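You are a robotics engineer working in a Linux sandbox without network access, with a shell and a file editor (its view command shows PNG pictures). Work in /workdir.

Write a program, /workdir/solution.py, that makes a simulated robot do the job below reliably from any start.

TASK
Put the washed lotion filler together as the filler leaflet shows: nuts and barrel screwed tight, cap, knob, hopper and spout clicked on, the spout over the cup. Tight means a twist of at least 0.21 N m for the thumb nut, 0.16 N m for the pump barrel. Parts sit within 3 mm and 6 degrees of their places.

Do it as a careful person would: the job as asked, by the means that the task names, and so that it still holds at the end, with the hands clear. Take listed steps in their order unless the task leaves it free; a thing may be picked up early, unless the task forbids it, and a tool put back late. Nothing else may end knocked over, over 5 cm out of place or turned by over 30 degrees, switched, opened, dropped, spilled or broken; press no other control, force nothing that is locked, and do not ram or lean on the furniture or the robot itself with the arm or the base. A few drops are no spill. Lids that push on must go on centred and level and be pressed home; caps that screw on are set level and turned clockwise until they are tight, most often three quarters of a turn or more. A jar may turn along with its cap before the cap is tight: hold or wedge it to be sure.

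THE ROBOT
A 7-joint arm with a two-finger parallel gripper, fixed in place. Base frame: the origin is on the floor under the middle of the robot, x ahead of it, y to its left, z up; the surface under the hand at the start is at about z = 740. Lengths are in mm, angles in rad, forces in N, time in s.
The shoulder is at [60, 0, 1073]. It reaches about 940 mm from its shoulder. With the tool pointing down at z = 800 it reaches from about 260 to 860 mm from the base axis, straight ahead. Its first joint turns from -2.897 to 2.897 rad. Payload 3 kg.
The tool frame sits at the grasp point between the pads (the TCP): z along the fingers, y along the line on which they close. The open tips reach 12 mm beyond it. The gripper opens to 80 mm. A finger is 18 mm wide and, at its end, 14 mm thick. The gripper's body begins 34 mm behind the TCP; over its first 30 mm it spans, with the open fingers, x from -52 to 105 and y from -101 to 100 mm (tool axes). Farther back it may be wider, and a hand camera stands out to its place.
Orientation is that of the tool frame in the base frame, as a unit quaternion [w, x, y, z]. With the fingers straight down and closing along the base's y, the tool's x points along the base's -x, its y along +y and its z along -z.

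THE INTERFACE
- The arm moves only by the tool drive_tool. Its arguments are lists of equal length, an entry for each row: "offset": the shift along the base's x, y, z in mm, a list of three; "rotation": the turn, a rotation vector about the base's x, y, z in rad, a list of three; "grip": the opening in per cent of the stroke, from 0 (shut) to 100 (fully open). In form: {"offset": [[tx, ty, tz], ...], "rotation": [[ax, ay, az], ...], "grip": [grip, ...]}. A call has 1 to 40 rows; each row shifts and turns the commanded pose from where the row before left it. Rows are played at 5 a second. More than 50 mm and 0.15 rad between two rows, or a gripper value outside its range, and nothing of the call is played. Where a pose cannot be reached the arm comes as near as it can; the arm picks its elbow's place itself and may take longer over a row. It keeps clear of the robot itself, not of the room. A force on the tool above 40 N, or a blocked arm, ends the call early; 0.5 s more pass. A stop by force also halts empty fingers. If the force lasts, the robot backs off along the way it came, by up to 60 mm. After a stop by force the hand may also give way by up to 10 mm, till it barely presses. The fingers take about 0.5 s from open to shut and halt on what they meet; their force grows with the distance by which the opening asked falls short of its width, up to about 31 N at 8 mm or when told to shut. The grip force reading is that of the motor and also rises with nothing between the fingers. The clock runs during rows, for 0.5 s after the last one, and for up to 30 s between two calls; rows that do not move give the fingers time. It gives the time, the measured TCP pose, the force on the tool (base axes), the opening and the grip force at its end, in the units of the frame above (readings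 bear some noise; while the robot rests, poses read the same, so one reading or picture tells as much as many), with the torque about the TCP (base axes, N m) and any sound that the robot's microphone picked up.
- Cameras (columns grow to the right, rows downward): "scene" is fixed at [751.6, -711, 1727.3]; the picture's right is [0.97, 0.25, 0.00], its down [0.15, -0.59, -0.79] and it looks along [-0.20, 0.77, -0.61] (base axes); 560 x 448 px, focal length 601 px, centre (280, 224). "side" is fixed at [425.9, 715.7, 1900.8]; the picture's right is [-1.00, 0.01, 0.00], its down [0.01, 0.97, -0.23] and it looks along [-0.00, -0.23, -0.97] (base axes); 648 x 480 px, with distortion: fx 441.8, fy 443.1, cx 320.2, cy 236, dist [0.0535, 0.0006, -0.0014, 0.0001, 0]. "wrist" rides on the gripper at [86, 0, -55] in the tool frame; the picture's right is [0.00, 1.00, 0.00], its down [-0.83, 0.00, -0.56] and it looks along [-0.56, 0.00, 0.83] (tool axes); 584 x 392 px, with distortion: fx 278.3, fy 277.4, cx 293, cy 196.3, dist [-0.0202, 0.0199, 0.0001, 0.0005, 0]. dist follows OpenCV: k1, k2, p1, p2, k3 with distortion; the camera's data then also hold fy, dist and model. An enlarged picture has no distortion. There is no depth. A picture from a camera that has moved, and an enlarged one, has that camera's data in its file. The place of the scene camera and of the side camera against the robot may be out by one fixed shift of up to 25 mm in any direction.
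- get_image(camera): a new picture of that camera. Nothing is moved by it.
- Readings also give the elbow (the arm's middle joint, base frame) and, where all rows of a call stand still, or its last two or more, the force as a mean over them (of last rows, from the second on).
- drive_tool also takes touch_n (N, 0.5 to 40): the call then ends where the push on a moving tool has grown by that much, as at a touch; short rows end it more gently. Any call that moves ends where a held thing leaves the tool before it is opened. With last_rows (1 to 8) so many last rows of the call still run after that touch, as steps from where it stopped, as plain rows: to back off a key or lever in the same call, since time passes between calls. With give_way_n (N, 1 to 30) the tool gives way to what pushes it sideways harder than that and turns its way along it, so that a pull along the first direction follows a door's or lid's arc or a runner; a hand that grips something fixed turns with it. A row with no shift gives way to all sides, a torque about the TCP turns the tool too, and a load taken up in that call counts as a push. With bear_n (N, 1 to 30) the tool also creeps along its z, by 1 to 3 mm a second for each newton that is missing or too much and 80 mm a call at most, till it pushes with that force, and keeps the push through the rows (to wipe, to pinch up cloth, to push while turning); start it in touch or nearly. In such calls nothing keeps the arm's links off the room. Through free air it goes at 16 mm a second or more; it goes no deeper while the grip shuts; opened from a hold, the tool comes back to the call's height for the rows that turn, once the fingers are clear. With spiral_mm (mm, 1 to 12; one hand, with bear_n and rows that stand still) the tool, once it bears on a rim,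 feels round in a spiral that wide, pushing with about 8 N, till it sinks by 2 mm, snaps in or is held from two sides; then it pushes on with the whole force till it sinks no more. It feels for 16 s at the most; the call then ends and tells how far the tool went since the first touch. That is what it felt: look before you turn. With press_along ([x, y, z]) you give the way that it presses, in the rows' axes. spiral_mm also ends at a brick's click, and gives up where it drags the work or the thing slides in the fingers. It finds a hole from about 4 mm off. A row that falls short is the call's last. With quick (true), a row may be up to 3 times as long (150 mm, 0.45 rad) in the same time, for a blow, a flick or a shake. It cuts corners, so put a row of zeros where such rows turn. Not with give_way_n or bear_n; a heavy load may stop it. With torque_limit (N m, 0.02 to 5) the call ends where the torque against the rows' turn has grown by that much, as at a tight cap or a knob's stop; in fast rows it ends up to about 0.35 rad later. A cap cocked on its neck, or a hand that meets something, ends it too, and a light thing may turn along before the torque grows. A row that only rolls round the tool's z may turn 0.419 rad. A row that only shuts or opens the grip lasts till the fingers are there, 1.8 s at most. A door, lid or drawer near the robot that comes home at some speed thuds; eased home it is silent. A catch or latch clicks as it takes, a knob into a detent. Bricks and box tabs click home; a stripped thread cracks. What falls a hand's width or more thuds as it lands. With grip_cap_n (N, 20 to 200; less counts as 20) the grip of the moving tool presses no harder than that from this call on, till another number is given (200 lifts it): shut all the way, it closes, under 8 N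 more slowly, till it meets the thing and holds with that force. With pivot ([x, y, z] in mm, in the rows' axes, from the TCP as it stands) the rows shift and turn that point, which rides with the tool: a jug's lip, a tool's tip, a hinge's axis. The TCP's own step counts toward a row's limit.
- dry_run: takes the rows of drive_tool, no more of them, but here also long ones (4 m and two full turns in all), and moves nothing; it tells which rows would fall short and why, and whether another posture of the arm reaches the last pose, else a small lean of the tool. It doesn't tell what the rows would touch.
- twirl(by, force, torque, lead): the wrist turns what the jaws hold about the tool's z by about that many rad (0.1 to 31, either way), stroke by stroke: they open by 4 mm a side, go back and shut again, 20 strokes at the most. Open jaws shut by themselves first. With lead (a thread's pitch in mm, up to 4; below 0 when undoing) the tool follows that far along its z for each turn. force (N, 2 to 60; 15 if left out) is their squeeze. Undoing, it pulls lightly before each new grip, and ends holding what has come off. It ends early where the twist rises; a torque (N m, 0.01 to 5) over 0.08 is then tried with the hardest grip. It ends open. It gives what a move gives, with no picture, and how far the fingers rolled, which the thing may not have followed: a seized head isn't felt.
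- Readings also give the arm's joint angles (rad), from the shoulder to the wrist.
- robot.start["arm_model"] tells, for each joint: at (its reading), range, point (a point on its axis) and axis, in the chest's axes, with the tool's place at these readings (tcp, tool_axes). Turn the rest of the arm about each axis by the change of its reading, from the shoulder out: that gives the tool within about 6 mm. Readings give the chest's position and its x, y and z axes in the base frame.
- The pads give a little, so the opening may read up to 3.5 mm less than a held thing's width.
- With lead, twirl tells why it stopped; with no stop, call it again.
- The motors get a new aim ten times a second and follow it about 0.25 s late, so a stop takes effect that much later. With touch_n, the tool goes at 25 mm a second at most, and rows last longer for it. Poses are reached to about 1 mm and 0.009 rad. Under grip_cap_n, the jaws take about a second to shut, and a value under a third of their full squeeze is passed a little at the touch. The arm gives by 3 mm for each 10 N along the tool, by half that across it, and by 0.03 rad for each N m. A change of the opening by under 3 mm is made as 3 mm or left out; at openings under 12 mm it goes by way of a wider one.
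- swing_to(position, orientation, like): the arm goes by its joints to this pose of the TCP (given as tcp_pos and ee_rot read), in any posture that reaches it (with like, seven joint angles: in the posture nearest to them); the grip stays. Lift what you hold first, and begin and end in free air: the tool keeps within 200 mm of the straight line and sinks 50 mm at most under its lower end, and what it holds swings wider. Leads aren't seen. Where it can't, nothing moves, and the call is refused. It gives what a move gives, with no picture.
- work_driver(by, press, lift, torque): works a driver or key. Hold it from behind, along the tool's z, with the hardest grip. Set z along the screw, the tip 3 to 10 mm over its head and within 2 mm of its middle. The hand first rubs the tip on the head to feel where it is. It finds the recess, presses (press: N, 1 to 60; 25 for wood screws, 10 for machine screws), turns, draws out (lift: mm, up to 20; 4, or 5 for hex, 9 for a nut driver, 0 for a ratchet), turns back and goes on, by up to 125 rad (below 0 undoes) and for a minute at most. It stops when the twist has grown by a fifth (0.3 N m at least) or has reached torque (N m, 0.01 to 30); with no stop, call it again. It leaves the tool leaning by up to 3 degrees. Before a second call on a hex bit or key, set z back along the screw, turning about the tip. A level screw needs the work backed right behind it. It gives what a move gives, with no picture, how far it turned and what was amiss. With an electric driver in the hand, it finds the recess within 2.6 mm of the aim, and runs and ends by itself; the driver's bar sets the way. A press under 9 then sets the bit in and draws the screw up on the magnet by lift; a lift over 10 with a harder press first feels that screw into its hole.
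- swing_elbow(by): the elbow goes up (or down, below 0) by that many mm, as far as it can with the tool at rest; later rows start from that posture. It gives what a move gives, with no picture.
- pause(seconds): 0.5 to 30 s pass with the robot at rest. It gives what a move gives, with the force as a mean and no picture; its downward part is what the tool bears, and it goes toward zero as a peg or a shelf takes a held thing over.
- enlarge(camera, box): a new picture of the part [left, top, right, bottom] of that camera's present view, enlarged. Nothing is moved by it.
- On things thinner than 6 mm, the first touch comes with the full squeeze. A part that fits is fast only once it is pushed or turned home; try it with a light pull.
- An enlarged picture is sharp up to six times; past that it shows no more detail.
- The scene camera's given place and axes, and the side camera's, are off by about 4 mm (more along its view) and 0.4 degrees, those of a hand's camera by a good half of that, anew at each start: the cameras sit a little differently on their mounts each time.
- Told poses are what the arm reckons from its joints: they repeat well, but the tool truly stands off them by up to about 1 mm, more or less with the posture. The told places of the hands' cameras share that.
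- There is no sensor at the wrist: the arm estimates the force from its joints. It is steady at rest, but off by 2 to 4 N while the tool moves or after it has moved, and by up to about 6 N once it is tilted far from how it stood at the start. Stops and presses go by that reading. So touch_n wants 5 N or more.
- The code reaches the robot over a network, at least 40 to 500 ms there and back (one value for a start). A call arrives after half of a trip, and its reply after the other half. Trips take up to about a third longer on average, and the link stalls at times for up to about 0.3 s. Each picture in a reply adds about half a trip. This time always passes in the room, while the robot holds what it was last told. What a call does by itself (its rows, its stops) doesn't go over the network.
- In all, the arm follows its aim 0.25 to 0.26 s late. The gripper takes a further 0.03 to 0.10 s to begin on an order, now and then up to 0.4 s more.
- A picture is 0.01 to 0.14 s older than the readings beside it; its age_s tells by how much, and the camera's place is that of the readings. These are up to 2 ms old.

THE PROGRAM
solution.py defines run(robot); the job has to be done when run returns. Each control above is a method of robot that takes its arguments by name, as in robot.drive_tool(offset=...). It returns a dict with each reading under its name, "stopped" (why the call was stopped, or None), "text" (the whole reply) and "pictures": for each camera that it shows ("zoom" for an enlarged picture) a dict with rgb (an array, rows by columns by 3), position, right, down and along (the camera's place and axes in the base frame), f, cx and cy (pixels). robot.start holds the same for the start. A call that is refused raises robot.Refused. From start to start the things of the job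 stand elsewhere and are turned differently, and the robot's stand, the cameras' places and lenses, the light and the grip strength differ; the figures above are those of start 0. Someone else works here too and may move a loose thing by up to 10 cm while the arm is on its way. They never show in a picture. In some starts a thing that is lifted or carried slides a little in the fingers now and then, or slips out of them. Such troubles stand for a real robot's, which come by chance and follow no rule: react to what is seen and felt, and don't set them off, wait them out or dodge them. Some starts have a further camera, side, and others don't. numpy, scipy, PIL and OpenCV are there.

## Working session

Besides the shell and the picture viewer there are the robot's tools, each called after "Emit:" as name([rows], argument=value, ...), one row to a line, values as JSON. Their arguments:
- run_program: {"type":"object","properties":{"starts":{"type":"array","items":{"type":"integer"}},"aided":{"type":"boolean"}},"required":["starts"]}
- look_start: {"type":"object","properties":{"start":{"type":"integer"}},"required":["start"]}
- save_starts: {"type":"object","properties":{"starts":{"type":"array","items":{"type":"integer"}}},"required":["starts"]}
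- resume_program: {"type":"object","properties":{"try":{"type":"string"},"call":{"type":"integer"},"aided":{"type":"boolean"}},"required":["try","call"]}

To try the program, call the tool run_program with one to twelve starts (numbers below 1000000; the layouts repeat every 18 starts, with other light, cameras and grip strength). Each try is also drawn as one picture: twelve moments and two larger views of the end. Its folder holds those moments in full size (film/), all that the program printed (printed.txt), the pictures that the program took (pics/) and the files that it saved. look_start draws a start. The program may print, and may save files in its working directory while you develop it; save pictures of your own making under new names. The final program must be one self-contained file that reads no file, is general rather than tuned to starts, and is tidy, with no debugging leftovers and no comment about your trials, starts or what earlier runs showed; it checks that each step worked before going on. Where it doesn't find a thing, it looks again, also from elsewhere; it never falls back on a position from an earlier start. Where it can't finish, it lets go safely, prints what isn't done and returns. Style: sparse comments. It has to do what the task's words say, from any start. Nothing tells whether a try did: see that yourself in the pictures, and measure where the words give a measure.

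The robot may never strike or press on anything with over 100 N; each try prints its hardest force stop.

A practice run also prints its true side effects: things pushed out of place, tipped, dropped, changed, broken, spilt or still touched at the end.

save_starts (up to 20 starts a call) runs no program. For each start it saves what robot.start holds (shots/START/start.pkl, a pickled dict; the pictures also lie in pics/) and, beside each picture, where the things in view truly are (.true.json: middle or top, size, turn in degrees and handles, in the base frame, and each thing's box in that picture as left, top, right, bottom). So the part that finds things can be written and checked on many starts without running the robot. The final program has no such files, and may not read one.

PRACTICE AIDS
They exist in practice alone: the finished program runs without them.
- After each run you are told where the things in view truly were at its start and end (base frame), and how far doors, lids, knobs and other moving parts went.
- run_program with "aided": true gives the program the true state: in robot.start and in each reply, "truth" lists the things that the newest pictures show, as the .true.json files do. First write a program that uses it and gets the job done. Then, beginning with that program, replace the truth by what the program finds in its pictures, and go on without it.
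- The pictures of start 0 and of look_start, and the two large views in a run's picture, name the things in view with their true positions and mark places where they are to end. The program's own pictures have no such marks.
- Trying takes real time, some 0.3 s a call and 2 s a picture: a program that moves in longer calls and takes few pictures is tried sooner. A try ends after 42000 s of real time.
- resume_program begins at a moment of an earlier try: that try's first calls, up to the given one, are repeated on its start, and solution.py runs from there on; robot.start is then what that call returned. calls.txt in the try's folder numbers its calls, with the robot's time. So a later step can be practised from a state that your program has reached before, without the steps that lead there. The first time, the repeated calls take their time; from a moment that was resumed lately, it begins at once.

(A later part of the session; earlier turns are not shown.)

```bash
cd /workdir; cat src/40_arm.py src/50_scene.py
```

```text
# ---------------------------------------------------------------- the arm

FLIP = np.diag([-1.0, 1.0, -1.0])


def camera_pose(picture):
    axes = np.array([picture["right"], picture["down"], picture["along"]], float).T
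    return pose(picture["position"], Rotation.from_matrix(axes).as_matrix())


class Chain:
    """The arm's kinematics, for many poses at once."""

    def __init__(self, start):
        model = start["arm_model"]
        chest = pose(start["chest position"], np.array(start["chest axes"], float).T)
        self.at, self.range = np.array(model["at"]), np.array(model["range"])
        self.point = apply(chest, model["point"])
        self.axis = unit(model["axis"]) @ chest[:3, :3].T
        self.tool = chest @ pose(model["tcp"], Rotation.from_matrix(np.array(model["tool_axes"]).T).as_matrix())

    def forward(self, q):
        """Tool poses, and a point and the direction of each joint's axis."""
        R, p = np.tile(np.eye(3), (len(q), 1, 1)), np.zeros((len(q), 3))
        points, axes = [], []
        for k in range(7):
            points.append(R @ self.point[k] + p)
            axes.append(R @ self.axis[k])
            R = R @ rot((q[:, k:k + 1] - self.at[k]) * self.axis[k])
            p = points[-1] - R @ self.point[k]
        T = np.tile(np.eye(4), (len(q), 1, 1))
        T[:, :3, :3], T[:, :3, 3] = R, p
        return T @ self.tool, np.stack(points, 1), np.stack(axes, 1)

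    def azimuth(self, T):
        return np.arctan2(T[..., 1, 3] - self.point[0, 1], T[..., 0, 3] - self.point[0, 0])

    def stretch(self, tools):
        """How far the wrist is from the shoulder, at the least."""
        axis = tools[..., :3, 2]
        back = self.point[0] - tools[..., :3, 3] + 207 * axis
        return np.hypot(np.sum(back * axis, axis=-1), np.linalg.norm(np.cross(back, axis), axis=-1) - 88)

    def draw_in(self, tools, stretch):
        """Shift the tool poses towards the robot until the arm is stretched no further than that."""
        for _ in range(4):
            tools[:, :3, 3] -= unit(tools[:, :3, 3] * [1, 1, 0]) * np.maximum(self.stretch(tools) - stretch, 0)[:, None]
        return tools

    def solve(self, goals):
        """Joint angles with the elbow up, and how far each posture is from its limits (< 0: no reach)."""
        azimuth = self.azimuth(goals)
        middle = self.range[6].mean()
        q = np.tile([0, 0.5, 0, 1.8, 0, 0.85, 0], (len(goals), 1))
        q[:, 0] = azimuth
        q[:, 6] = middle + wrap(azimuth - np.arctan2(-goals[:, 0, 1], goals[:, 1, 1]) - middle)
        low, high = self.range.T + [[0, 0, 0, 0.4, 0, 0, -1], [0, 0, 0, 0, 0, 0, 1]]
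        for step in range(30):
            T, points, axes = self.forward(q)
            miss = np.c_[(goals[:, :3, 3] - T[:, :3, 3]) / 400, rotvec(goals[:, :3, :3] @ T[:, :3, :3].swapaxes(1, 2))]
            J = np.concatenate([np.cross(axes, T[:, None, :3, 3] - points) / 400, axes], 2).swapaxes(1, 2)
            back = J.swapaxes(1, 2) @ np.linalg.inv(J @ J.swapaxes(1, 2) + (3e-3 if step < 20 else 2e-4) * np.eye(6))
            wish = np.zeros_like(q)
            if step < 20:
                wish[:, 2], wish[:, 4] = -0.3 * q[:, 2], -0.06 * q[:, 4]
            dq = wish + (back @ (miss - (J @ wish[..., None])[..., 0])[..., None])[..., 0]
            dq /= np.maximum(np.abs(dq).max(axis=1, keepdims=True) / 0.3, 1)
            q = np.clip(q + dq, low, high)
        room = np.minimum(q - self.range[:, 0], self.range[:, 1] - q)
        room[:, 3] = np.minimum(room[:, 3], q[:, 3] - 0.62)
        return q, np.where(np.linalg.norm(miss, axis=1) < 0.006, room.min(axis=1), -1.0)

    def links(self, q):
        """The wrist and forearm as capsules: two ends and a radius."""
        _, points, axes = self.forward(q)
        wrist, side, fore = points[:, 5], axes[:, 5], axes[:, 4]
        neck = points[:, 6] + axes[:, 6] * np.sum((wrist - points[:, 6]) * axes[:, 6], axis=1, keepdims=True)
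        return [(wrist - 8 * side, wrist + 80 * side, 57), (wrist, neck, 54), (wrist, wrist - 384 * fore, 60),
                (wrist + 80 * side, wrist + 45 * side - 200 * fore, 50)]

    def angles(self, T, q):
        """Yaw, pitch and roll of the tool, the yaw unwound as the wrist joint is."""
        a = Rotation.from_matrix(T[:3, :3] @ FLIP).as_euler("ZYX")
        near = self.azimuth(T) - q[6]
        a[0] = near + wrap(a[0] - near)
        return a


class Arm:
    def __init__(self, robot):
        self.robot, self.reading = robot, robot.start
        self.chain = Chain(robot.start)
        picture = robot.start["pictures"]["wrist"]
        self.told = inv(pose(robot.start["tcp_pos"], self.chain.tool[:3, :3])) @ camera_pose(picture)
        self.mount = self.told.copy()
        self.lens = View(picture, None, self.mount, 0.0)
        self.asked = min(float(self.reading["opening"]), 80.0)
        self.bias = np.zeros(3)
        self.aim = self.tool
        self.snaps = self.pops = 0

    @property
    def tool(self):
        w, x, y, z = self.reading["ee_rot"]
        return pose(self.bias + self.reading["tcp_pos"], Rotation.from_quat([x, y, z, w]).as_matrix())

    @property
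    def joints(self):
        return np.array(self.reading["joint angles"], float)

    @property
    def opening(self):
        return float(self.reading["opening"])

    @property
    def force(self):
        return np.array(self.reading.get("mean force", self.reading["ft_force"]), float)

    @property
    def clicks(self):
        """How many parts were heard to snap on and not to pop off again."""
        return self.snaps - self.pops

    @property
    def astray(self):
        """How far the wrist and the forearm are from where the usual posture has them."""
        links = self.chain.links(np.array([self.joints, self.chain.solve(self.tool[None])[0][0]]))
        return max(np.linalg.norm(ends[0] - ends[1]) for ends in links[3][:2])

    def call(self, name, **arguments):
        try:
            self.reading = getattr(self.robot, name)(**arguments)
        except self.robot.Refused as why:
            raise Failed(f"the robot refused {name}: {why}")
        heard = str(self.reading.get("heard"))
        self.snaps, self.pops = self.snaps + heard.count("snap"), self.pops + heard.count("pop")
        if name != "drive_tool":
            self.aim = self.tool
        return self.reading["stopped"] or ("out of reach" if "out of reach" in self.reading["text"] else None)

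    def rows(self, shifts, turns=None, rest=0, **options):
        """Play rows of shifts and turns, then rest rows; tells why it stopped early, if it did."""
        shifts = np.reshape(np.asarray(shifts, float), (-1, 3))
        turns = np.zeros_like(shifts) if turns is None else np.asarray(turns, float)
        padded = [np.vstack([part, np.zeros((rest, 3))]) for part in (shifts, turns)]
        for k in range(0, len(padded[0]), 40):
            offset, rotation = (part[k:k + 40].tolist() for part in padded)
            stopped = self.call("drive_tool", offset=offset, rotation=rotation, grip=[self.asked / 0.8] * len(offset), **options)
            if stopped:
                break
        self.reckon(shifts, turns, stopped)
        return stopped

    def reckon(self, shifts, turns, stopped):
        """Keep track of the commanded pose, from which the tool strays by its dead band and its give."""
        tool = self.tool
        if not stopped:
            for shift, turn in zip(shifts, turns):
                self.aim = shifted(turned(self.aim, turn), shift)
        elif "measured one" in stopped or "reach" in stopped or np.abs(turns).sum() > 1e-6 or not shifts.any():
            self.aim = tool
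        else:
            way = unit(shifts.sum(axis=0))
            self.aim = shifted(self.aim, way * ((tool[:3, 3] - self.aim[:3, 3]) @ way))
        log('   lag', self.miss(self.aim)[0], self.miss(self.aim)[1] * 1000, 'after', shifts[-1:], turns[-1:] * 1000) if LAG else 0  #dev

    def follow(self, path, speed=200.0, rest=1, **options):
        """Move through tool poses, starting and ending gently."""
        poses = np.array([self.aim] + list(path))
        turn = rotvec(poses[1:, :3, :3] @ poses[:-1, :3, :3].swapaxes(1, 2))
        shift = np.diff(poses[:, :3, 3], axis=0)
        cost = np.maximum(np.linalg.norm(shift, axis=1) / (speed / 5), np.linalg.norm(turn, axis=1) / 0.13) + 1e-6
        total = np.r_[0, np.cumsum(cost)]
        pace = np.ones(int(np.ceil(total[-1])) + 1 if total[-1] > 0.3 else 1)
        pace[[0, -1]] = 0.5
        marks = np.r_[0, np.cumsum(pace)] / pace.sum() * total[-1]
        k = np.clip(np.searchsorted(total, marks) - 1, 0, len(cost) - 1)
        share = ((marks - total[k]) / cost[k])[:, None]
        places, axes = poses[k, :3, 3] + share * shift[k], rot(share * turn[k]) @ poses[k, :3, :3]
        return self.rows(np.diff(places, axis=0), rotvec(axes[1:] @ axes[:-1].swapaxes(1, 2)), rest, **options)

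    def miss(self, goal):
        tool = self.tool
        return goal[:3, 3] - tool[:3, 3], rotvec(goal[:3, :3] @ tool[:3, :3].T)

    def trim(self, goal, way=-EZ, idle=EZ):
        """Arrive along way and about the axis idle, so that the dead band leaves little error across them."""
        for _ in range(3):
            near = shifted(turned(goal, idle * 0.027), -way * 4)
            shift, turn = near[:3, 3] - self.aim[:3, 3], rotvec(near[:3, :3] @ self.aim[:3, :3].T)
            n = int(max(np.linalg.norm(shift) / 15, np.linalg.norm(turn) / 0.08)) + 1
            self.rows([shift / n] * n + [way * 2] * 2, [turn / n] * n + [idle * -0.0135] * 2, rest=1)
            shift, turn = self.miss(goal)
            shift, turn = shift - way * (shift @ way), turn - idle * (turn @ idle)
            log('  trim', shift, turn * 1000)  #dev
            if np.linalg.norm(shift) < 0.55 and np.linalg.norm(turn) < 0.005:
                break
            self.aim = shifted(turned(self.aim, -0.5 * turn), -0.5 * shift)

    def lower(self, distance, touch, way=-EZ, step=5.0):
        """Go straight on; tells whether something was touched."""
        n = int(np.ceil(distance / step))
        return n > 0 and bool(self.rows([way * distance / n] * n, touch_n=touch))

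    def unload(self):
        """Take the commanded pose back to the tool, so that it presses on nothing."""
        self.rows([-self.miss(self.aim)[0] / 2] * 2, rest=2)

    def grip(self, width):
        self.asked = float(np.clip(width, 0, 80))
        self.rows([], rest=4)

    def preview(self, tool):
        """The geometry of the view that the wrist camera would have at a tool pose."""
        view = copy.copy(self.lens)
        view.tool, view.mount, view.opening = tool, self.mount, self.opening
        return view

    def picture(self, points=None, box=None):
        """An enlarged wrist picture that holds the given points. Its camera data also true up the tool's place."""
        if box is None:
            frame = self.lens.size
            pixels = np.clip(self.preview(self.tool).project(points), 0, frame)
            low, high = pixels.min(axis=0), pixels.max(axis=0)
            size = frame * np.clip(((high - low + 12) / frame).max(), 0.17, 1.0)
            low = np.clip((low + high - size) / 2, 0, frame - size)
            box = np.r_[low, low + size]
        picture = self.robot.enlarge(camera="wrist", box=[int(b) for b in box])["pictures"]["zoom"]
        view = View(picture, camera_pose(picture) @ inv(self.told), self.mount, self.opening)
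        keep_view(view, picture)  #dev
        drift = view.tool[:3, 3] - self.tool[:3, 3]
        self.bias, self.aim = self.bias + drift, shifted(self.aim, drift)
        return view
# ---------------------------------------------------------------- what is where

def kind_of(name):
    return name.split()[0]


def shape_of(name):
    return SHAPES[kind_of(name)]


def facing(views, point):
    """The three views that have the point nearest to their middle."""
    return sorted(views, key=lambda view: np.linalg.norm(view.project(point) - view.size / 2))[:3]


def knurl_down(T, view):
    """The pose of a lying barrel, turned end for end if its grey knurl is not at the bottom."""
    front = bearing(apply(inv(T), view.camera[:3, 3]))
    side = np.array([19 * heading(front + a) for a in np.linspace(-0.7, 0.7, 7)])[:, None]
    ends = [sample(view.light, view.project(apply(T, side + EZ * np.linspace(h, h + 9, 7)[:, None]))) for h in (3, 83)]
    bottom, top = (np.median(end[..., 2] / end[..., 0]) for end in ends)
    return T @ pose(EZ * 95, FLIP) if top > bottom else T


class Scene:
    """Where the parts are, on what those sit that are built in, and where those that are missed were last."""

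    def __init__(self):
        self.places, self.built, self.last = {}, {}, {}
        self.fence = np.zeros((0, 3))

    def others(self, *skip):
        return [(shape_of(name), T) for name, T in self.places.items() if name not in skip]

    def cloud(self, names):
        return np.vstack([np.zeros((0, 3))] + [apply(self.places[n], shape_of(n).skin) for n in names if n in self.places])

    @property
    def stack(self):
        return [name for name in STRIPS if name in self.built]

    def floor(self, points):
        """The height of the table, tray, base plate or stack under each point."""
        height = np.full(np.shape(points)[:-1], TABLE)
        tops = [("tray 1", (145, 160), TRAY), ("tray 2", (145, 160), TRAY), ("base", (125, 75), TABLE + PLATE)]
        for name, half, top in tops + [(name, (115, 25), TABLE + STRIPS[name][1]) for name in self.stack[-1:]]:
            if name in self.places:
                height = np.where(np.all(np.abs(apply(inv(self.places[name]), points)[..., :2]) < half, axis=-1), top, height)
        return height

    def build_in(self, name, seat, height):
        self.built[name], self.places[name] = (seat.target, shifted(seat.local, EZ * height)), seat.at(self, height)

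    def move_base(self, T):
        self.places["base"] = T
        for name, (target, local) in self.built.items():
            self.places[name] = self.places[target] @ local

    def follow_trays(self):
        """Keep the rack and the rails on their trays."""
        trays = [self.places.setdefault(name, self.last.get(name)) for name in FIXTURES[:2]]
        for name in FIXTURES[2:]:
            self.places[name] = min((turned(T, EZ * turn) for T in trays for turn in (0, np.pi)),
                                    key=lambda T: np.linalg.norm((T - self.places[name]) * [100, 100, 0, 1]))

    def follow_base(self, views):
        """Move the base and what is built on it if the views show that it was pushed; tells how well it fits."""
        old, whole = self.places["base"], Shape().add(SHAPES["base"], np.zeros(3))
        for name in self.stack:
            whole.add(SHAPES[name], np.array([0, ROW_Y, STRIPS[name][0]]))
        others, views = self.others("base", *self.stack, *FIXTURES), facing(views, old[:3, 3])
        score = judge(whole, old, views, others).score
        fit = max((fit_shape(whole, old, views, (5, 5, 0.3, 0, 0, 0.03), others, (*wide, 3, 1.5, 0.8, 0.5))
                   for wide in ((), (9, 5))), key=lambda fit: fit.score)
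        log('  base', f'{score:.2f} -> {fit.score:.2f}', (inv(old) @ fit.T)[:3, 3], f'{np.degrees(bearing((inv(old) @ fit.T)[:3, 0])):.2f}')  #dev
        if fit.score > max(score + 0.06, 0.6):
            self.move_base(fit.T)
        return max(score, fit.score)

    def locate(self, name, T, views, sag=0.3):
        """Fit a loose part: as resting on what is under it, unless it fits better propped up."""
        kind, shape = kind_of(name), shape_of(name)
        middle = apply(T, shape.balance)
        others = [(s, at) for s, at in self.others(name, "rails") if np.linalg.norm(at[:2, 3] - middle[:2]) < 300]
        views = [view for view in facing(views, middle) if view.inside(view.project(middle), -100)]
        reach = (5, 3, 1.5, 0.8, 0.5)
        if kind == "barrel" and abs(T[2, 2]) < 0.5 and views:
            T = knurl_down(T, views[0])
        if kind in ("base", "tray"):
            return fit_shape(shape, shifted(T, EZ * (TABLE - T[2, 3])), views, (5, 5, 0.3, 0, 0, 0.05), others, reach)
        if apply(T, shape.skin)[:, 2].min() > TABLE + PLATE + 8:
            return fit_shape(shape, T, views, (1.5, 1.5, 1.5, 0.05, 0.05, 0.1), others, reach, centre=T[:3, 3])
        floors = [self.floor(middle)] + [TRAY + 8] * (kind in ("gasket", "cover"))
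        fits = [fit_shape(shape, shape.rested(T, floor), views, (5, 5, sag, 0, 0, 0.05), others, reach) for floor in floors]
        best = max(fits, key=lambda fit: fit.score)
        starts = [T] + [turned(best.T, heading(a) * 0.3, middle) for a in np.arange(4) * np.pi / 2
                        if 0.35 < best.score < 0.8 and kind not in STRIPS]
        free = max((fit_shape(shape, at, views, (5, 5, 3, 0.15, 0.15, 0.05), others, reach, hop=4.0 * (at is T and best.score > 0.35))
                    for at in starts), key=lambda fit: fit.score)
        skin, overhang = apply(free.T, shape.skin), 12 if kind in STRIPS and free.score > best.score + 0.15 else 3.5
        return free if free.score > best.score + 0.04 and (self.floor(skin) - skin[:, 2]).max() < overhang else best

    def identify(self, name, T, views):
        """The best fit of a part about the middle that it has at T, whichever side is up."""
        kind, shape = kind_of(name), shape_of(name)
        middle, lowest = apply(T, shape.middle), apply(T, shape.skin)[:, 2].min()
        others = [(s, at) for s, at in self.others(name, "rails") if np.linalg.norm(at[:2, 3] - middle[:2]) < 200]
        starts = [T, propped(shape, T, views)] if kind in STRIPS else [T]
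        for tip in (0,) if kind in STRIPS else (-3, 0, 3) if kind == "spout" else range(7):
            for yaw in range(1 if SYMMETRY[kind] > 2 and tip % 6 == 0 else 12):
                at = turned(pose(middle - shape.middle), rotvec(rot(EZ * yaw * np.pi / 6) @ rot(EY * tip * np.pi / 6)), middle)
                starts.append(shifted(at, EZ * (lowest - apply(at, shape.skin)[:, 2].min())))
        rough = [fit_shape(shape, at, views, (6, 6, 4, 0.15, 0.15, 0.2), others, (8, 5, 3, 1.5)) for at in starts]
        rough = rough[:2] + sorted(rough[2:], key=lambda fit: -fit.score)[:4]
        fits = [self.locate(name, at, views, sag=1.5) for at in [T] + [fit.T for fit in rough]]
        log('   identify', *[f'{np.arccos(np.clip(fit.T[2, 2], -1, 1)):.2f}:{fit.score:.2f}' for fit in fits])  #dev
        for fit in fits:
            fit.score *= min(0.6 + fit.seen, 1) * (0.8 if kind in STRIPS and abs(fit.T[2, 0]) > 0.15 else 1)
        return max(fits, key=lambda fit: fit.score + (fit.T[2, 2] > 0.9) * (0.2 if fit.score > 0.8 else 0.04))

    def overlaps(self, name, T):
        """Whether a part at T would share its room with something that is already known."""
        shape = shape_of(name)
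        if kind_of(name) == "tray":
            return self.floor(T[:3, 3]) > TABLE
        if np.any(np.linalg.norm(self.fence - apply(T, shape.middle), axis=1) < 27):
            return True
        for other, at in self.places.items():
            if other not in FIXTURES and np.linalg.norm(at[:2, 3] - T[:2, 3]) < 250:
                for a, b, between in ((shape, shape_of(other), inv(at) @ T), (shape_of(other), shape, inv(T) @ at)):
                    if np.mean(b.distance(apply(between, a.middle + 0.75 * (a.skin[::3] - a.middle))) < 0) > 0.2:
                        return True
        return False

    def search(self, name, pictures, usual):
        """The scores and poses of the matches for a part among the known ones, the best first."""
        kind, shape, matches = kind_of(name), shape_of(name), [(0.0, None)]
        levels = [TRAY + 4 * (kind in STRIPS)] + [TABLE + STRIPS[top][1] for top in self.stack[-1:]]
        for pattern, level in itertools.product(patterns(kind, usual), [TABLE] if kind in ("base", "tray") else levels):
            peaks = []
            for T, tinted, promise in itertools.islice(pattern.peaks(pictures, level), 12):
                lift = (self.floor(apply(T, shape.balance)) - level) * (level > TABLE)
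                if abs(lift) < 12 and not self.overlaps(name, shifted(T, EZ * lift)):
                    peaks.append((shifted(T, EZ * max(lift, 0)), tinted, promise))
            for T, tinted, promise in peaks[:3]:
                if promise < 0.6 * matches[0][0]:
                    break
                fit = self.locate(name, T, [picture.view for picture in pictures])
                away = np.linalg.norm((T - self.last.get(name, T))[:2, 3])
                score = fit.score * min(tinted + 0.15, 1) * min(0.5 + fit.seen, 1) * np.interp(away, (200, 600), (1, 0.72))
                log('     try', name, show(fit.T), f'{fit.score:.2f} {tinted:.2f} {fit.seen:.2f}') if VERBOSE else 0  #dev
                if not self.overlaps(name, fit.T):
                    matches = sorted(matches + [(score - 0.06 * (not usual), fit.T)], key=lambda match: -match[0])
        return matches

    def find(self, names, views):
        """Search the views for the named parts; tells for each the poses that are worth a closer look."""
        pictures, leads = [Features(view) for view in views], {}
        self.last.update({name: self.places.pop(name) for name in names if name in self.places})
        for name in names:
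            score, T = self.search(name, pictures, usual=True)[0]
            if score > 0.7:
                self.places[name], leads[name] = T, [T]
        for name in [name for name in names if name not in leads]:
            matches = sorted(self.search(name, pictures, True) + self.search(name, pictures, False), key=lambda match: -match[0])
            leads[name] = [T for score, T in matches if score > 0.3]
            if matches[0][0] > 0.5:
                self.places[name] = matches[0][1]
            log('  doubtful', name, *[f'{score:.2f} {show(T)} |' for score, T in matches[:3] if T is not None])  #dev
        return leads

    def furnish(self):
        """Add what is fixed to the trays, and a fence before the things that stand behind them."""
        trays = [self.places[name] for name in FIXTURES[:2]]
        strips = self.cloud(STRIPS).mean(axis=0)
        trays.sort(key=lambda T: np.linalg.norm(T[:3, 3] - strips))
        middle, along = (trays[0][:3, 3] + trays[1][:3, 3]) / 2, unit((trays[1][:3, 3] - trays[0][:3, 3]) * [1, 1, 0])
        out = np.cross(EZ, along) * np.sign(np.cross(EZ, along) @ middle)
        self.places["rails"] = trays[0]
        self.places["rack"] = turned(trays[1], EZ * np.pi * (trays[1][:3, 1] @ out < 0))
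        boards = [(s, 270 + 0.3 * h, h) for s in range(-700, 701, 20) for h in range(0, 340, 20)]
        basket = itertools.product(range(0, 221, 20), range(180, 281, 20), (30, 50, 70))
        cloth = itertools.product(range(-180, 0, 20), range(220, 281, 20), (20, 40))
        self.fence = middle + np.array([*boards, *basket, *cloth]) @ [along, out, EZ]

    def visible(self, points, eye, skip):
        """The share of the points that an eye sees past the other parts."""
        hidden = np.zeros(len(points), bool)
        for shape, T in self.others(*skip, *FIXTURES):
            if np.linalg.norm(T[:2, 3] - points[0, :2]) < 260:
                hidden |= shape.hides(apply(inv(T), points), apply(inv(T), eye))
        return 1 - hidden.mean()

    def free_spots(self, name, radius):
        """Up to three places on the trays, within easy reach, where a part can be put down."""
        spots = np.array([apply(self.places[tray], [x, y, 5]) for tray in FIXTURES[:2]
                          for x in range(-105, 106, 15) for y in range(-120, 121, 15)])
        points = self.cloud(other for other in self.places if other != name)
        clear, open_air = (cKDTree(p[:, :2]).query(spots[:, :2])[0] for p in (points, points[points[:, 2] > TRAY + 35]))
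        merit = 3 * np.minimum(clear, radius + 15) + 0.5 * np.minimum(open_air, 220)
        merit -= 0.5 * np.maximum(np.abs(np.linalg.norm(spots[:, :2], axis=1) - 580) - 70, 0)
        chosen = []
        for k in np.argsort(-merit):
            if len(chosen) < 3 and clear[k] > radius + 3 and all(np.linalg.norm(spots[k] - spot) > 90 for spot in chosen):
                chosen.append(spots[k])
        return chosen

    def way_out(self, name):
        """The level direction in which a strip gets clear of what stands beside it."""
        T, points = self.places[name], np.vstack([self.cloud(other for other in self.places if other != name), self.fence])
        points = points[points[:, 2] > T[2, 3] + 3] * [1, 1, 0] + EZ * (T[2, 3] + 2)
        return max((heading(bearing(T[:3, 0]) + k * np.pi / 4) for k in range(8)), key=lambda way: sum(
            min(shape_of(name).distance(apply(inv(T), points - way * d)).min(), ROOMY) for d in (10, 20, 30, 40)))
```

```bash
cd /workdir; cat src/60_plan.py
```

```text
# ---------------------------------------------------------------- room to move

ROOMY = 25.0


class Boxes:
    def __init__(self, rows):
        low, high = (np.array([row[k] for row in rows], float) for k in (0, 1))
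        middle, half = (low + high) / 2, (high - low) / 2
        axes = rot([EY * (row[2] if len(row) > 2 else 0.0) for row in rows]).swapaxes(1, 2)
        signs = np.array(list(itertools.product((-1, 1), repeat=3)))
        self.corners = (middle[:, None] + (signs * half[:, None]) @ axes).reshape(-1, 3)
        self.low, self.high = self.corners.min(axis=0)[:, None] - ROOMY, self.corners.max(axis=0)[:, None] + ROOMY
        self.axes, self.middle, self.half = axes, axes @ middle[..., None], half[..., None]

    def distance(self, points, T=np.eye(4)):
        """The least distance of the points from the boxes laid at the pose T, up to ROOMY."""
        local = T[:3, :3].T @ points.T - (T[:3, 3] @ T[:3, :3])[:, None]
        local = local[:, np.all((local > self.low) & (local < self.high), axis=0)]
        d = np.abs(self.axes @ local - self.middle) - self.half
        return float((np.sqrt((np.maximum(d, 0) ** 2).sum(axis=1)) + np.minimum(d.max(axis=1), 0)).min(initial=ROOMY))


HAND_BOXES = Boxes(HAND)


def least(values, need):
    """The least of the values, or minus infinity as soon as one is less than is needed."""
    lowest = ROOMY
    for value in values:
        if value < need:
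            return -np.inf
        lowest = min(lowest, value)
    return lowest


@functools.lru_cache(None)
def finger_boxes(opening, solid=False):
    """Both fingers at an opening; if solid, with the gap between them filled."""
    rows = [((a[0], 0 if solid else a[1] + opening / 2, a[2]), (b[0], b[1] + opening / 2, b[2])) for a, b in FINGER]
    return Boxes(rows + [((a[0], -b[1], a[2]), (b[0], -a[1], b[2])) for a, b in rows])


# ---------------------------------------------------------------- holds

TOP_LEANS = (0, -0.2, 0.2, -0.33, 0.33, -0.46, 0.46, -0.6, 0.6)
SIDE_LEANS = (0.72, 0.82, 0.95, 1.1, 1.3, 1.57, 1.85, 2.2, 2.4, 2.65)
# For holds from the top: the width between the pads, and the heights of the grasp point, the best first.
TOP = {"block": (50, 22, 28), "valve": (12, 32.5), "gasket": (50, 9), "cover": (28.2, 24.8), "nut": (29.4, 15, 19.5),
       "barrel": (38, 86, 95), "piston": (10, 128), "cap": (45, 18, 21), "collar": (24, 18), "knob": (32, 21, 25.5),
       "cup": (52, 22, 25), "hopper": (58, 102, 110), "lid": (18, 28)}
# The same for holds from the side, and for those by a rim.
SIDE = {"valve": (12, 21), "nut": (29.4, 11, 8), "barrel": (38, 62, 45, 78, 28), "piston": (10, 40, 70), "cap": (45, 9, 6, 12),
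        "collar": (24, 8, 5, 11), "knob": (32, 17.5, 14), "cup": (52, 11, 7, 15), "hopper": (58, 70, 88, 54), "lid": (18, 22),
        "spout": (24, 19)}
RIM = {"valve": (22.6, 4.5), "lid": (59, 8.5)}
TUBE = pose(EZ * 62.1, rot(EX * np.pi / 2))
# How much wider than a part the fingers may open beside it, and the merit of that.
PLAY = ((12, 1.0), (7, 0.7), (4.5, 0.4))


class Hold:
    """The tool's pose in a part's frame, the width between the pads there, and the openings to come and go with."""

    def __init__(self, T, width, openings, merit):
        self.T, self.width, self.openings, self.merit = T, width, openings, merit
        self.can_press = np.linalg.norm(T[:2, 3]) < 15


class Grasp:
    """A hold as it is taken at one place: with the part's turn about its axis, and with one opening."""

    def __init__(self, hold, spin, opening):
        self.hold, self.spin, self.opening = hold, spin, opening


def fitting(kind, width, tools, merit):
    """Holds at those of the tool poses that the hand can take without meeting the part itself."""
    found = []
    for T in tools:
        skin = apply(inv(T), SHAPES[kind].skin)
        swept = np.vstack([skin + EZ * back for back in range(0, 61, 12)])
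        openings = [(width + play, share) for play, share in PLAY if finger_boxes(width + play).distance(swept) > 1.5]
        if openings and HAND_BOXES.distance(swept) > 3 and finger_boxes(width).distance(skin) > -1.5:
            found.append(Hold(T, width, openings, merit))
    return found


def top_holds(kind, along=0.0, merit=1.0):
    width, *heights = (50, 13) if kind == "cover" and along else TOP[kind]
    found = []
    for rank, height in enumerate(heights):
        tools = [pose([along, 0, height - 12 + 12 * np.cos(lean) + 9 * abs(np.sin(lean))], fingers_down(spin, lean))
                 for lean in TOP_LEANS for spin in ((0, np.pi) if kind == "cover" else (0,))]
        found += fitting(kind, width, tools, merit * 0.6 ** rank)
    return found


def from_side(height, back, spins, leans):
    """Tool poses at a round bar along z, the camera on either side."""
    return [backed(pose(EZ * height, fingers_down(spin + turn, side * lean)), back)
            for spin in spins for lean in leans for side, turn in ((1, 0), (-1, np.pi))]


@functools.lru_cache(None)
def holds(kind):
    """All the ways to hold a part, but for turns that leave it looking the same; straight from the top first."""
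    found = top_holds(kind) if kind in TOP else []
    for along in {"block": (-18, 18), "gasket": (-25, 25, -45, 45, -65, 65)}.get(kind, ()):
        found += top_holds(kind, along, 0.65 - abs(along) / 200)
    spins = 0.1 + np.r_[np.arange(12) * np.pi / 6, -0.2, np.pi - 0.2] if kind == "spout" else (0,)
    for table, merit in ((SIDE, 0.9), (RIM, 0.5)):
        width, *heights = table.get(kind, (0,))
        for rank, height in enumerate(heights):
            for back, share in ((6, 1.0), (8, 0.6)) if width < 35 else ((0, 1.0), (6, 0.7)):
                found += fitting(kind, width, from_side(height, back, spins, SIDE_LEANS), (merit - 0.1 * rank) * share)
    for along, merit in ((20, 0.5), (32, 0.5), (50, 0.4)) if kind == "spout" else ():
        above = from_side(along, -3, -np.pi / 2 + np.array([0, -0.3, 0.3]), np.pi / 2 + np.r_[TOP_LEANS, -0.8, 0.8])
        flat = from_side(along, 7, (0, np.pi), np.pi / 2 + np.array([-0.4, -0.1, 0.2]))
        found += fitting(kind, 9, TUBE @ np.array(above), merit) + fitting(kind, 9, TUBE @ np.array(flat), 0.6 * merit)
    return found


def spins_of(kind, T):
    """The turns about its own axis that leave a part looking the same; the first has its y level."""
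    count = SYMMETRY[kind]
    first = np.arctan2(T[2, 1], T[2, 0]) if count > 2 else 0.0
    return np.array([pose(R=rot(EZ * (first + 2 * np.pi * k / count))) for k in range(count)])


def ease(tools):
    """From 1 for fingers straight down to 0 for poses that put the hand into the table."""
    tilt = np.arccos(np.clip(-tools[..., 2, 2], -1, 1))
    lowest = (tools[..., 2, :3] @ HAND_BOXES.corners.T).min(axis=-1) + tools[..., 2, 3]
    return (1 - 0.45 * tilt) * (1 - 0.6 * np.abs(tools[..., 2, 1])) * (tilt < 1.4) * (lowest > TABLE + 6)


class Site:
    """A place where a part is taken or left.

    The part enters it at the height rise and is let go at the height rest: once it touches, or else
    in the air if it is to fall. The pose is in the frame of the target, if there is one. Where the
    part is to be pressed on, it is best held near its axis. If need be, the fingers may brush what
    lies beside a part that is taken. Where the part topples, the plan ends at the cost still to go.
    """

    def __init__(self, local, target=None, rise=10.0, rest=0.0, fall=False, press=False, brush=False, to_go=np.inf):
        self.local, self.target, self.rise, self.rest = local, target, rise, rest
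        self.fall, self.press, self.brush, self.to_go = fall, press, brush, to_go

    def at(self, scene, height=0.0):
        return shifted(scene.places[self.target] @ self.local if self.target else self.local, EZ * height)


class Planner:
    """Chooses holds and ways that have room."""

    def __init__(self, arm, scene):
        self.arm, self.chain, self.scene = arm, arm.chain, scene
        self.shunned = []

    def points(self, skip, near):
        """Points on everything but the named parts, and those of them that the hand can meet at the given places."""
        points = np.vstack([self.scene.cloud(name for name in self.scene.places if name not in skip), self.scene.fence])
        return points, points[np.all((points > near.min(axis=0) - 220) & (points < near.max(axis=0) + 220), axis=1)]

    def hand_room(self, tool, close, known, load=None):
        """The clearance of the hand and its load; it counts threefold from what is known exactly."""
        room = min(HAND_BOXES.distance(close, tool), 3 * HAND_BOXES.distance(known, tool),
                   apply(tool, HAND_BOXES.corners)[:, 2].min() - TRAY)
        if load is not None:
            shape, T = load[0], tool @ load[1]
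            inner = apply(inv(T), np.vstack([close, known]))
            inner = inner[np.all(np.abs(inner - shape.middle) < np.ptp(shape.skin, axis=0) / 2 + ROOMY, axis=1)]
            room = min(room, shape.distance(inner).min() if len(inner) else ROOMY, apply(T, shape.skin)[:, 2].min() - TRAY)
        return room

    def finger_room(self, tool, points, fingers):
        tips = apply(tool, fingers.corners)
        return min(fingers.distance(points, tool), 3 * (tips[:, 2] - self.scene.floor(tips)).min())

    def arm_room(self, joints, points):
        """The clearance of the wrist and forearm in each posture."""
        room = np.full(len(joints), ROOMY)
        for starts, ends, radius in self.chain.links(joints):
            lowest = np.minimum(starts[:, 2], ends[:, 2]) - radius - 4
            room = np.minimum(room, lowest - TRAY - 4)
            tall = points[points[:, 2] > lowest.min(initial=9999) - ROOMY].T
            for k, (a, b) in enumerate(zip(starts, ends) if tall.size else ()):
                d = tall - a[:, None]
                d -= np.outer(b - a, np.clip((b - a) @ d / max((b - a) @ (b - a), 1e-6), 0, 1))
                room[k] = min(room[k], np.sqrt((d * d).sum(axis=0).min()) - radius - 4)
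        return room

    def rate(self, tools, openings, skip=(), target=None, rises=(), backs=(), watch=None, load=None, brush=False, need=3,
             widths=None):
        """The merit of each tool pose with the poses above and behind it that lead there (0 if it won't do), and its opening.

        Each pose has a list of openings to choose from, with their merits, and may have a width that the fingers shut to.
        """
        tools = np.array(tools)
        merit, opened = ease(tools) * (self.chain.stretch(tools) < 720), np.zeros(len(tools))
        points, close = self.points((*skip, target), tools[:, :3, 3])
        known, ways, rooms = self.scene.cloud([target]), {}, {}
        around = np.vstack([close, known])
        around = around[np.all((around > tools[:, :3, 3].min(axis=0) - 150) & (around < tools[:, :3, 3].max(axis=0) + 150), axis=1)]
        for k in np.flatnonzero(merit):
            way = [tools[k]] + [shifted(tools[k], EZ * d) for d in rises] + [backed(tools[k], d) for d in backs]
            rooms[k] = least((self.hand_room(tool, close, known, load) for tool in way), need)
            best = 0.0
            for opening, share in openings[k] if rooms[k] > 0 else ():
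                if share > best:
                    room = least((self.finger_room(tool, around, finger_boxes(round(opening))) for tool in way), -2 if brush else 0.8)
                    share *= np.interp(room, (-2.1, -2, 0.7, 0.8, 4), (0, 0.03, 0.12, 0.36, 1))
                    best, opened[k] = max((best, opened[k]), (share, opening))
            merit[k] *= best
            if best:
                ways[k] = np.array(way)
            if best and widths:
                merit[k] *= np.interp(finger_boxes(round(widths[k])).distance(around, tools[k]), (-2, 0), (0.03, 1))
        if not ways:
            return merit, opened
        joints, reach = self.chain.solve(np.concatenate(list(ways.values())))
        for (k, way), q, slack in zip(ways.items(), np.split(joints, len(ways)), reach.reshape(len(ways), -1).min(axis=1)):
            room = min(rooms[k], self.arm_room(q, np.vstack([points, known])).min()) if slack > 0 else 0
            merit[k] *= (room >= 3) * min(room / 15, 1) * min(0.3 + 2 * slack, 1) * (1 - 0.02 * abs(q[0, 6]))
            if watch is not None and merit[k]:
                merit[k] *= 0.3 + 0.7 * self.scene.visible(watch, (way[-1] @ self.arm.mount)[:3, 3], skip)
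            for bad in self.shunned:
                between = inv(bad) @ way
                if np.linalg.norm(between[:, :3, 3], axis=1).min() < 15 and np.linalg.norm(rotvec(between[0, :3, :3])) < 0.35:
                    merit[k] *= 0.4
        return merit, opened

    def merits(self, tools, opening, *args, **options):
        return self.rate(tools, [[(opening, 1.0)]] * len(tools), *args, **options)[0] if tools else np.zeros(0)

    def regrade(self, name, grasp):
        """The merit of a grasp on a part as it now lies."""
        tool = self.scene.places[name] @ grasp.spin @ grasp.hold.T
        return self.merits([tool], grasp.opening, [name], backs=(25,), brush=True, widths=[grasp.hold.width])[0]

    def grade(self, name, site, options):
        """The merit and the best grasp for each of the holds at a site."""
        T = site.at(self.scene, site.rest)
        spins = spins_of(kind_of(name), T)
        merit, opened = (a.reshape(len(options), -1) for a in self.rate(
            np.concatenate([T @ spins @ hold.T for hold in options]), [hold.openings for hold in options for _ in spins],
            [name], site.target, (site.rise - site.rest + 20,), (25, 50, 75), apply(T, shape_of(name).edges[::5, :3]),
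            brush=site.brush, widths=[hold.width for hold in options for _ in spins]))
        merit[[site.press and not hold.can_press for hold in options]] *= 0.3
        return merit.max(axis=1), [Grasp(hold, spins[k], row[k]) for hold, k, row in zip(options, merit.argmax(axis=1), opened)]

    def stopovers(self, name, seat):
        """Sites where a part can be left for a new hold; a fallen one may be left at a tilt to topple towards upright."""
        kind, shape, now, sites = kind_of(name), shape_of(name), tilt_of(self.scene.places[name]), []

        def spread(T, **options):
            radius = np.linalg.norm(apply(T, shape.skin)[:, :2], axis=1).max() + 10 * bool(options)
            return [Site(pose(spot, rot(EZ * k * np.pi / 6)) @ T, **options)
                    for spot in self.scene.free_spots(name, radius) for k in range(1 if abs(T[2, 2]) > 0.99 else 12)]

        for pattern in () if kind in STRIPS else patterns(kind, True) + patterns(kind, False):
            tilt = tilt_of(pattern.rest)
            if tilt < max(2.6, now + 0.3) and (tilt > 0.3 or kind != "spout"):
                sites += spread(pattern.rest)
        for tilt in (0.35, 0.55, 0.7, 0.95, 1.65, 1.85) if seat and kind not in STRIPS and len(patterns(kind, True)) == 1 else ():
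            T = turned(pose(-shape.middle), EY * tilt, np.zeros(3))
            after = tilt_of(shape.rested(T, 0.0))
            if after < now - 0.7:
                T = shifted(T, -EZ * apply(T, shape.skin)[:, 2].min())
                sites += spread(T, rest=4.0, fall=True, to_go=8 + 12 * after + 10 * abs(tilt - after))
        if kind == "spout" and seat:
            sites += [Site(turned(seat.local, EZ * k * np.pi / 6), seat.target, seat.rise, seat.rest + 2, fall=True)
                      for k in range(-1, 8)]
        return sites

    def next_move(self, name, seat):
        """The next move of a part towards its seat, or without a seat to any free place, and the merit of the whole way.

        The cheapest chain of sites is taken with hopeful merits, which are checked until all on it are true ones.
        """
        kind, options = kind_of(name), holds(kind_of(name))
        skin = self.scene.cloud([name])
        here = shifted(self.scene.places[name], EZ * np.clip((self.scene.floor(skin) - skin[:, 2]).max(), 0, 1))
        elsewhere = [site for site in self.stopovers(name, seat)
                     if np.abs(apply(site.at(self.scene), SHAPES[kind].skin) - skin).max() > 10]
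        sites = [Site(here, rise=15.0, brush=True)] + [seat] * bool(seat) + elsewhere
        to_go = np.array([0.0 if site is seat else site.to_go if seat or not k else 3 - 3 * site.local[2, 2]
                          for k, site in enumerate(sites)])
        tools, worth = np.array([hold.T for hold in options]), np.array([hold.merit for hold in options])
        places = [site.at(self.scene, site.rest) for site in sites]
        merit = np.array([ease(T @ spins_of(kind, T)[:, None] @ tools).max(axis=0) for T in places])
        merit[1:] *= 0.75
        links, grasps = np.array([(worth * row * merit).max(axis=1) for row in merit]), {}
        while True:
            cost = np.where(to_go[:, None] < np.inf, np.inf, 4 + 1 / np.maximum(links, 1e-9))
            totals = [to_go]
            for _ in range(4):
                totals.append(np.minimum((cost + totals[-1]).min(axis=1), totals[-1]))
            if totals[-1][0] > 250:
                log('plan', name, 'merit 0.00 seat None')  #dev
                return 0.0, None
            chain = [0]
            for total in totals[-2::-1]:
                if len(chain) == 1 or to_go[chain[-1]] == np.inf:
                    chain.append(int(np.argmin(cost[chain[-1]] + total)))
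            legs = [(a, b, np.argsort(-worth * merit[a] * merit[b], kind="stable")) for a, b in zip(chain, chain[1:])]
            unsure = [(site, order) for a, b, order in legs for site in (a, b) if (site, order[0]) not in grasps]
            if not unsure:
                break
            site, order = min(unsure, key=lambda pair: pair[0])
            batch = [k for k in order[:12] if (site, k) not in grasps][:4 if SYMMETRY[kind] > 2 else 12]
            merit[site, batch], found = self.grade(name, sites[site], [options[k] for k in batch])
            grasps.update(zip(((site, k) for k in batch), found))
            links[site] = links[:, site] = (worth * merit[site] * merit).max(axis=1)
        goal, k = chain[1], legs[0][2][0]
        log('plan', name, f'merit {1 / (totals[-1][0] - 4):.2f}', 'seat' if sites[goal] is seat else f'via {sites[goal].target} ' + show(places[goal]), (options[k].T[:3, 3], round(float(np.arccos(-options[k].T[2, 2])), 2), [float(grasps[s, k].opening - options[k].width) for s in (0, goal)], [round(float(links[a, b]), 2) for a, b, _ in legs]))  #dev
        return 1 / (totals[-1][0] - 4), (grasps[0, k], sites[goal], grasps[goal, k])

    def obstacles(self, name, site, movable):
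        """The fewest of the movable parts that keep the hand from a good hold on a part at a site."""
        T, options = site.at(self.scene, site.rest), holds(kind_of(name))
        spins = spins_of(kind_of(name), T)
        tools = np.concatenate([T @ spins @ hold.T for hold in options])
        chosen = np.argsort(-ease(tools) * np.repeat([hold.merit for hold in options], len(spins)))[:120]
        openings = [options[k // len(spins)].openings for k in chosen]
        near = [other for other in movable if other != name and np.linalg.norm(self.scene.places[other][:2, 3] - T[:2, 3]) < 260]
        free, *singly = (self.rate(tools[chosen], openings, {name, *near} - {kept}, site.target, backs=(25, 50, 75))[0]
                         for kept in [None] + near)
        blocks = np.reshape(singly, (len(near), len(chosen))) < 0.45 * free
        return list(itertools.compress(near, blocks[:, np.argmax(free * 0.3 ** blocks.sum(axis=0))]))

    def route(self, goal, opening, load):
        """The lowest way to the goal that has room, in three legs: up, across and down."""
        chain, start, fingers = self.chain, self.arm.tool, finger_boxes(round(opening), True)
        first, last = chain.angles(start, self.arm.joints), chain.angles(goal, chain.solve(goal[None])[0][0])
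        a, b = start[:3, 3], goal[:3, 3]
        span = np.linalg.norm((b - a)[:2])
        t = np.linspace(0, 1, int(max(span / 15, np.abs(last - first).max() / 0.1)) + 3)[:, None]
        bulge = np.abs(np.sin(np.pi * t)) ** 0.6
        line = (a + t * (b - a)) * [1, 1, 0]
        radius = np.linalg.norm(line, axis=1, keepdims=True)
        stretch = max(700, chain.stretch(start), chain.stretch(goal))
        points, _ = self.points((), line)

        def clear(way, need):
            rooms = (min(self.hand_room(tool, points, points[:0], load), self.finger_room(tool, points, fingers)) for tool in way)
            return least(rooms, need) > 0

        lowest = max(min(a[2], b[2]), TABLE + 165 if load is None and span > 60 else 0)
        for height in np.arange(lowest, max(lowest + 1, 1200), 20):
            tops = np.maximum([a[2], b[2]], height)
            up, down = (np.array([shifted(T, EZ * d) for d in np.linspace(0, top - T[2, 3], int((top - T[2, 3]) / 20 + 1.95))])
                        for T, top in zip((start, goal), tops))
            up, down = chain.draw_in(up, stretch), chain.draw_in(down, stretch)
            aside = [tool for leg in (up, down) for tool in leg if np.linalg.norm(tool[:2, 3] - leg[0, :2, 3]) > 3]
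            for upright, pull in ((0, 0), (0, 40), (1, 0), (1, 50), (1, 120)) if clear(aside, 3) else ():
                way = np.tile(np.eye(4), (len(t), 1, 1))
                way[:, :3, 3] = unit(line) * np.maximum(radius - pull * bulge, min(radius[0], radius[-1], 430))
                way[:, 2, 3] = np.linspace(*tops, len(t))
                angles = first + t * (last - first)
                azimuth = chain.azimuth(way)[:, None]
                angles[:, :1] += azimuth - azimuth[0] - t * (azimuth[-1] - azimuth[0])
                angles[:, 1:] *= 1 - upright * bulge
                way[:, :3, :3] = Rotation.from_euler("ZYX", angles).as_matrix() @ FLIP
                joints, reach = chain.solve(chain.draw_in(way, stretch))
                if reach[1:].min() > -0.06 and np.abs(np.diff(joints, axis=0)).max() < 0.45:
                    if clear(way, 17) and self.arm_room(joints, points).min() > 17:
                        return up[1:], way[1:], down[-2::-1]
                    break
        raise Failed("there is no way with room")
```

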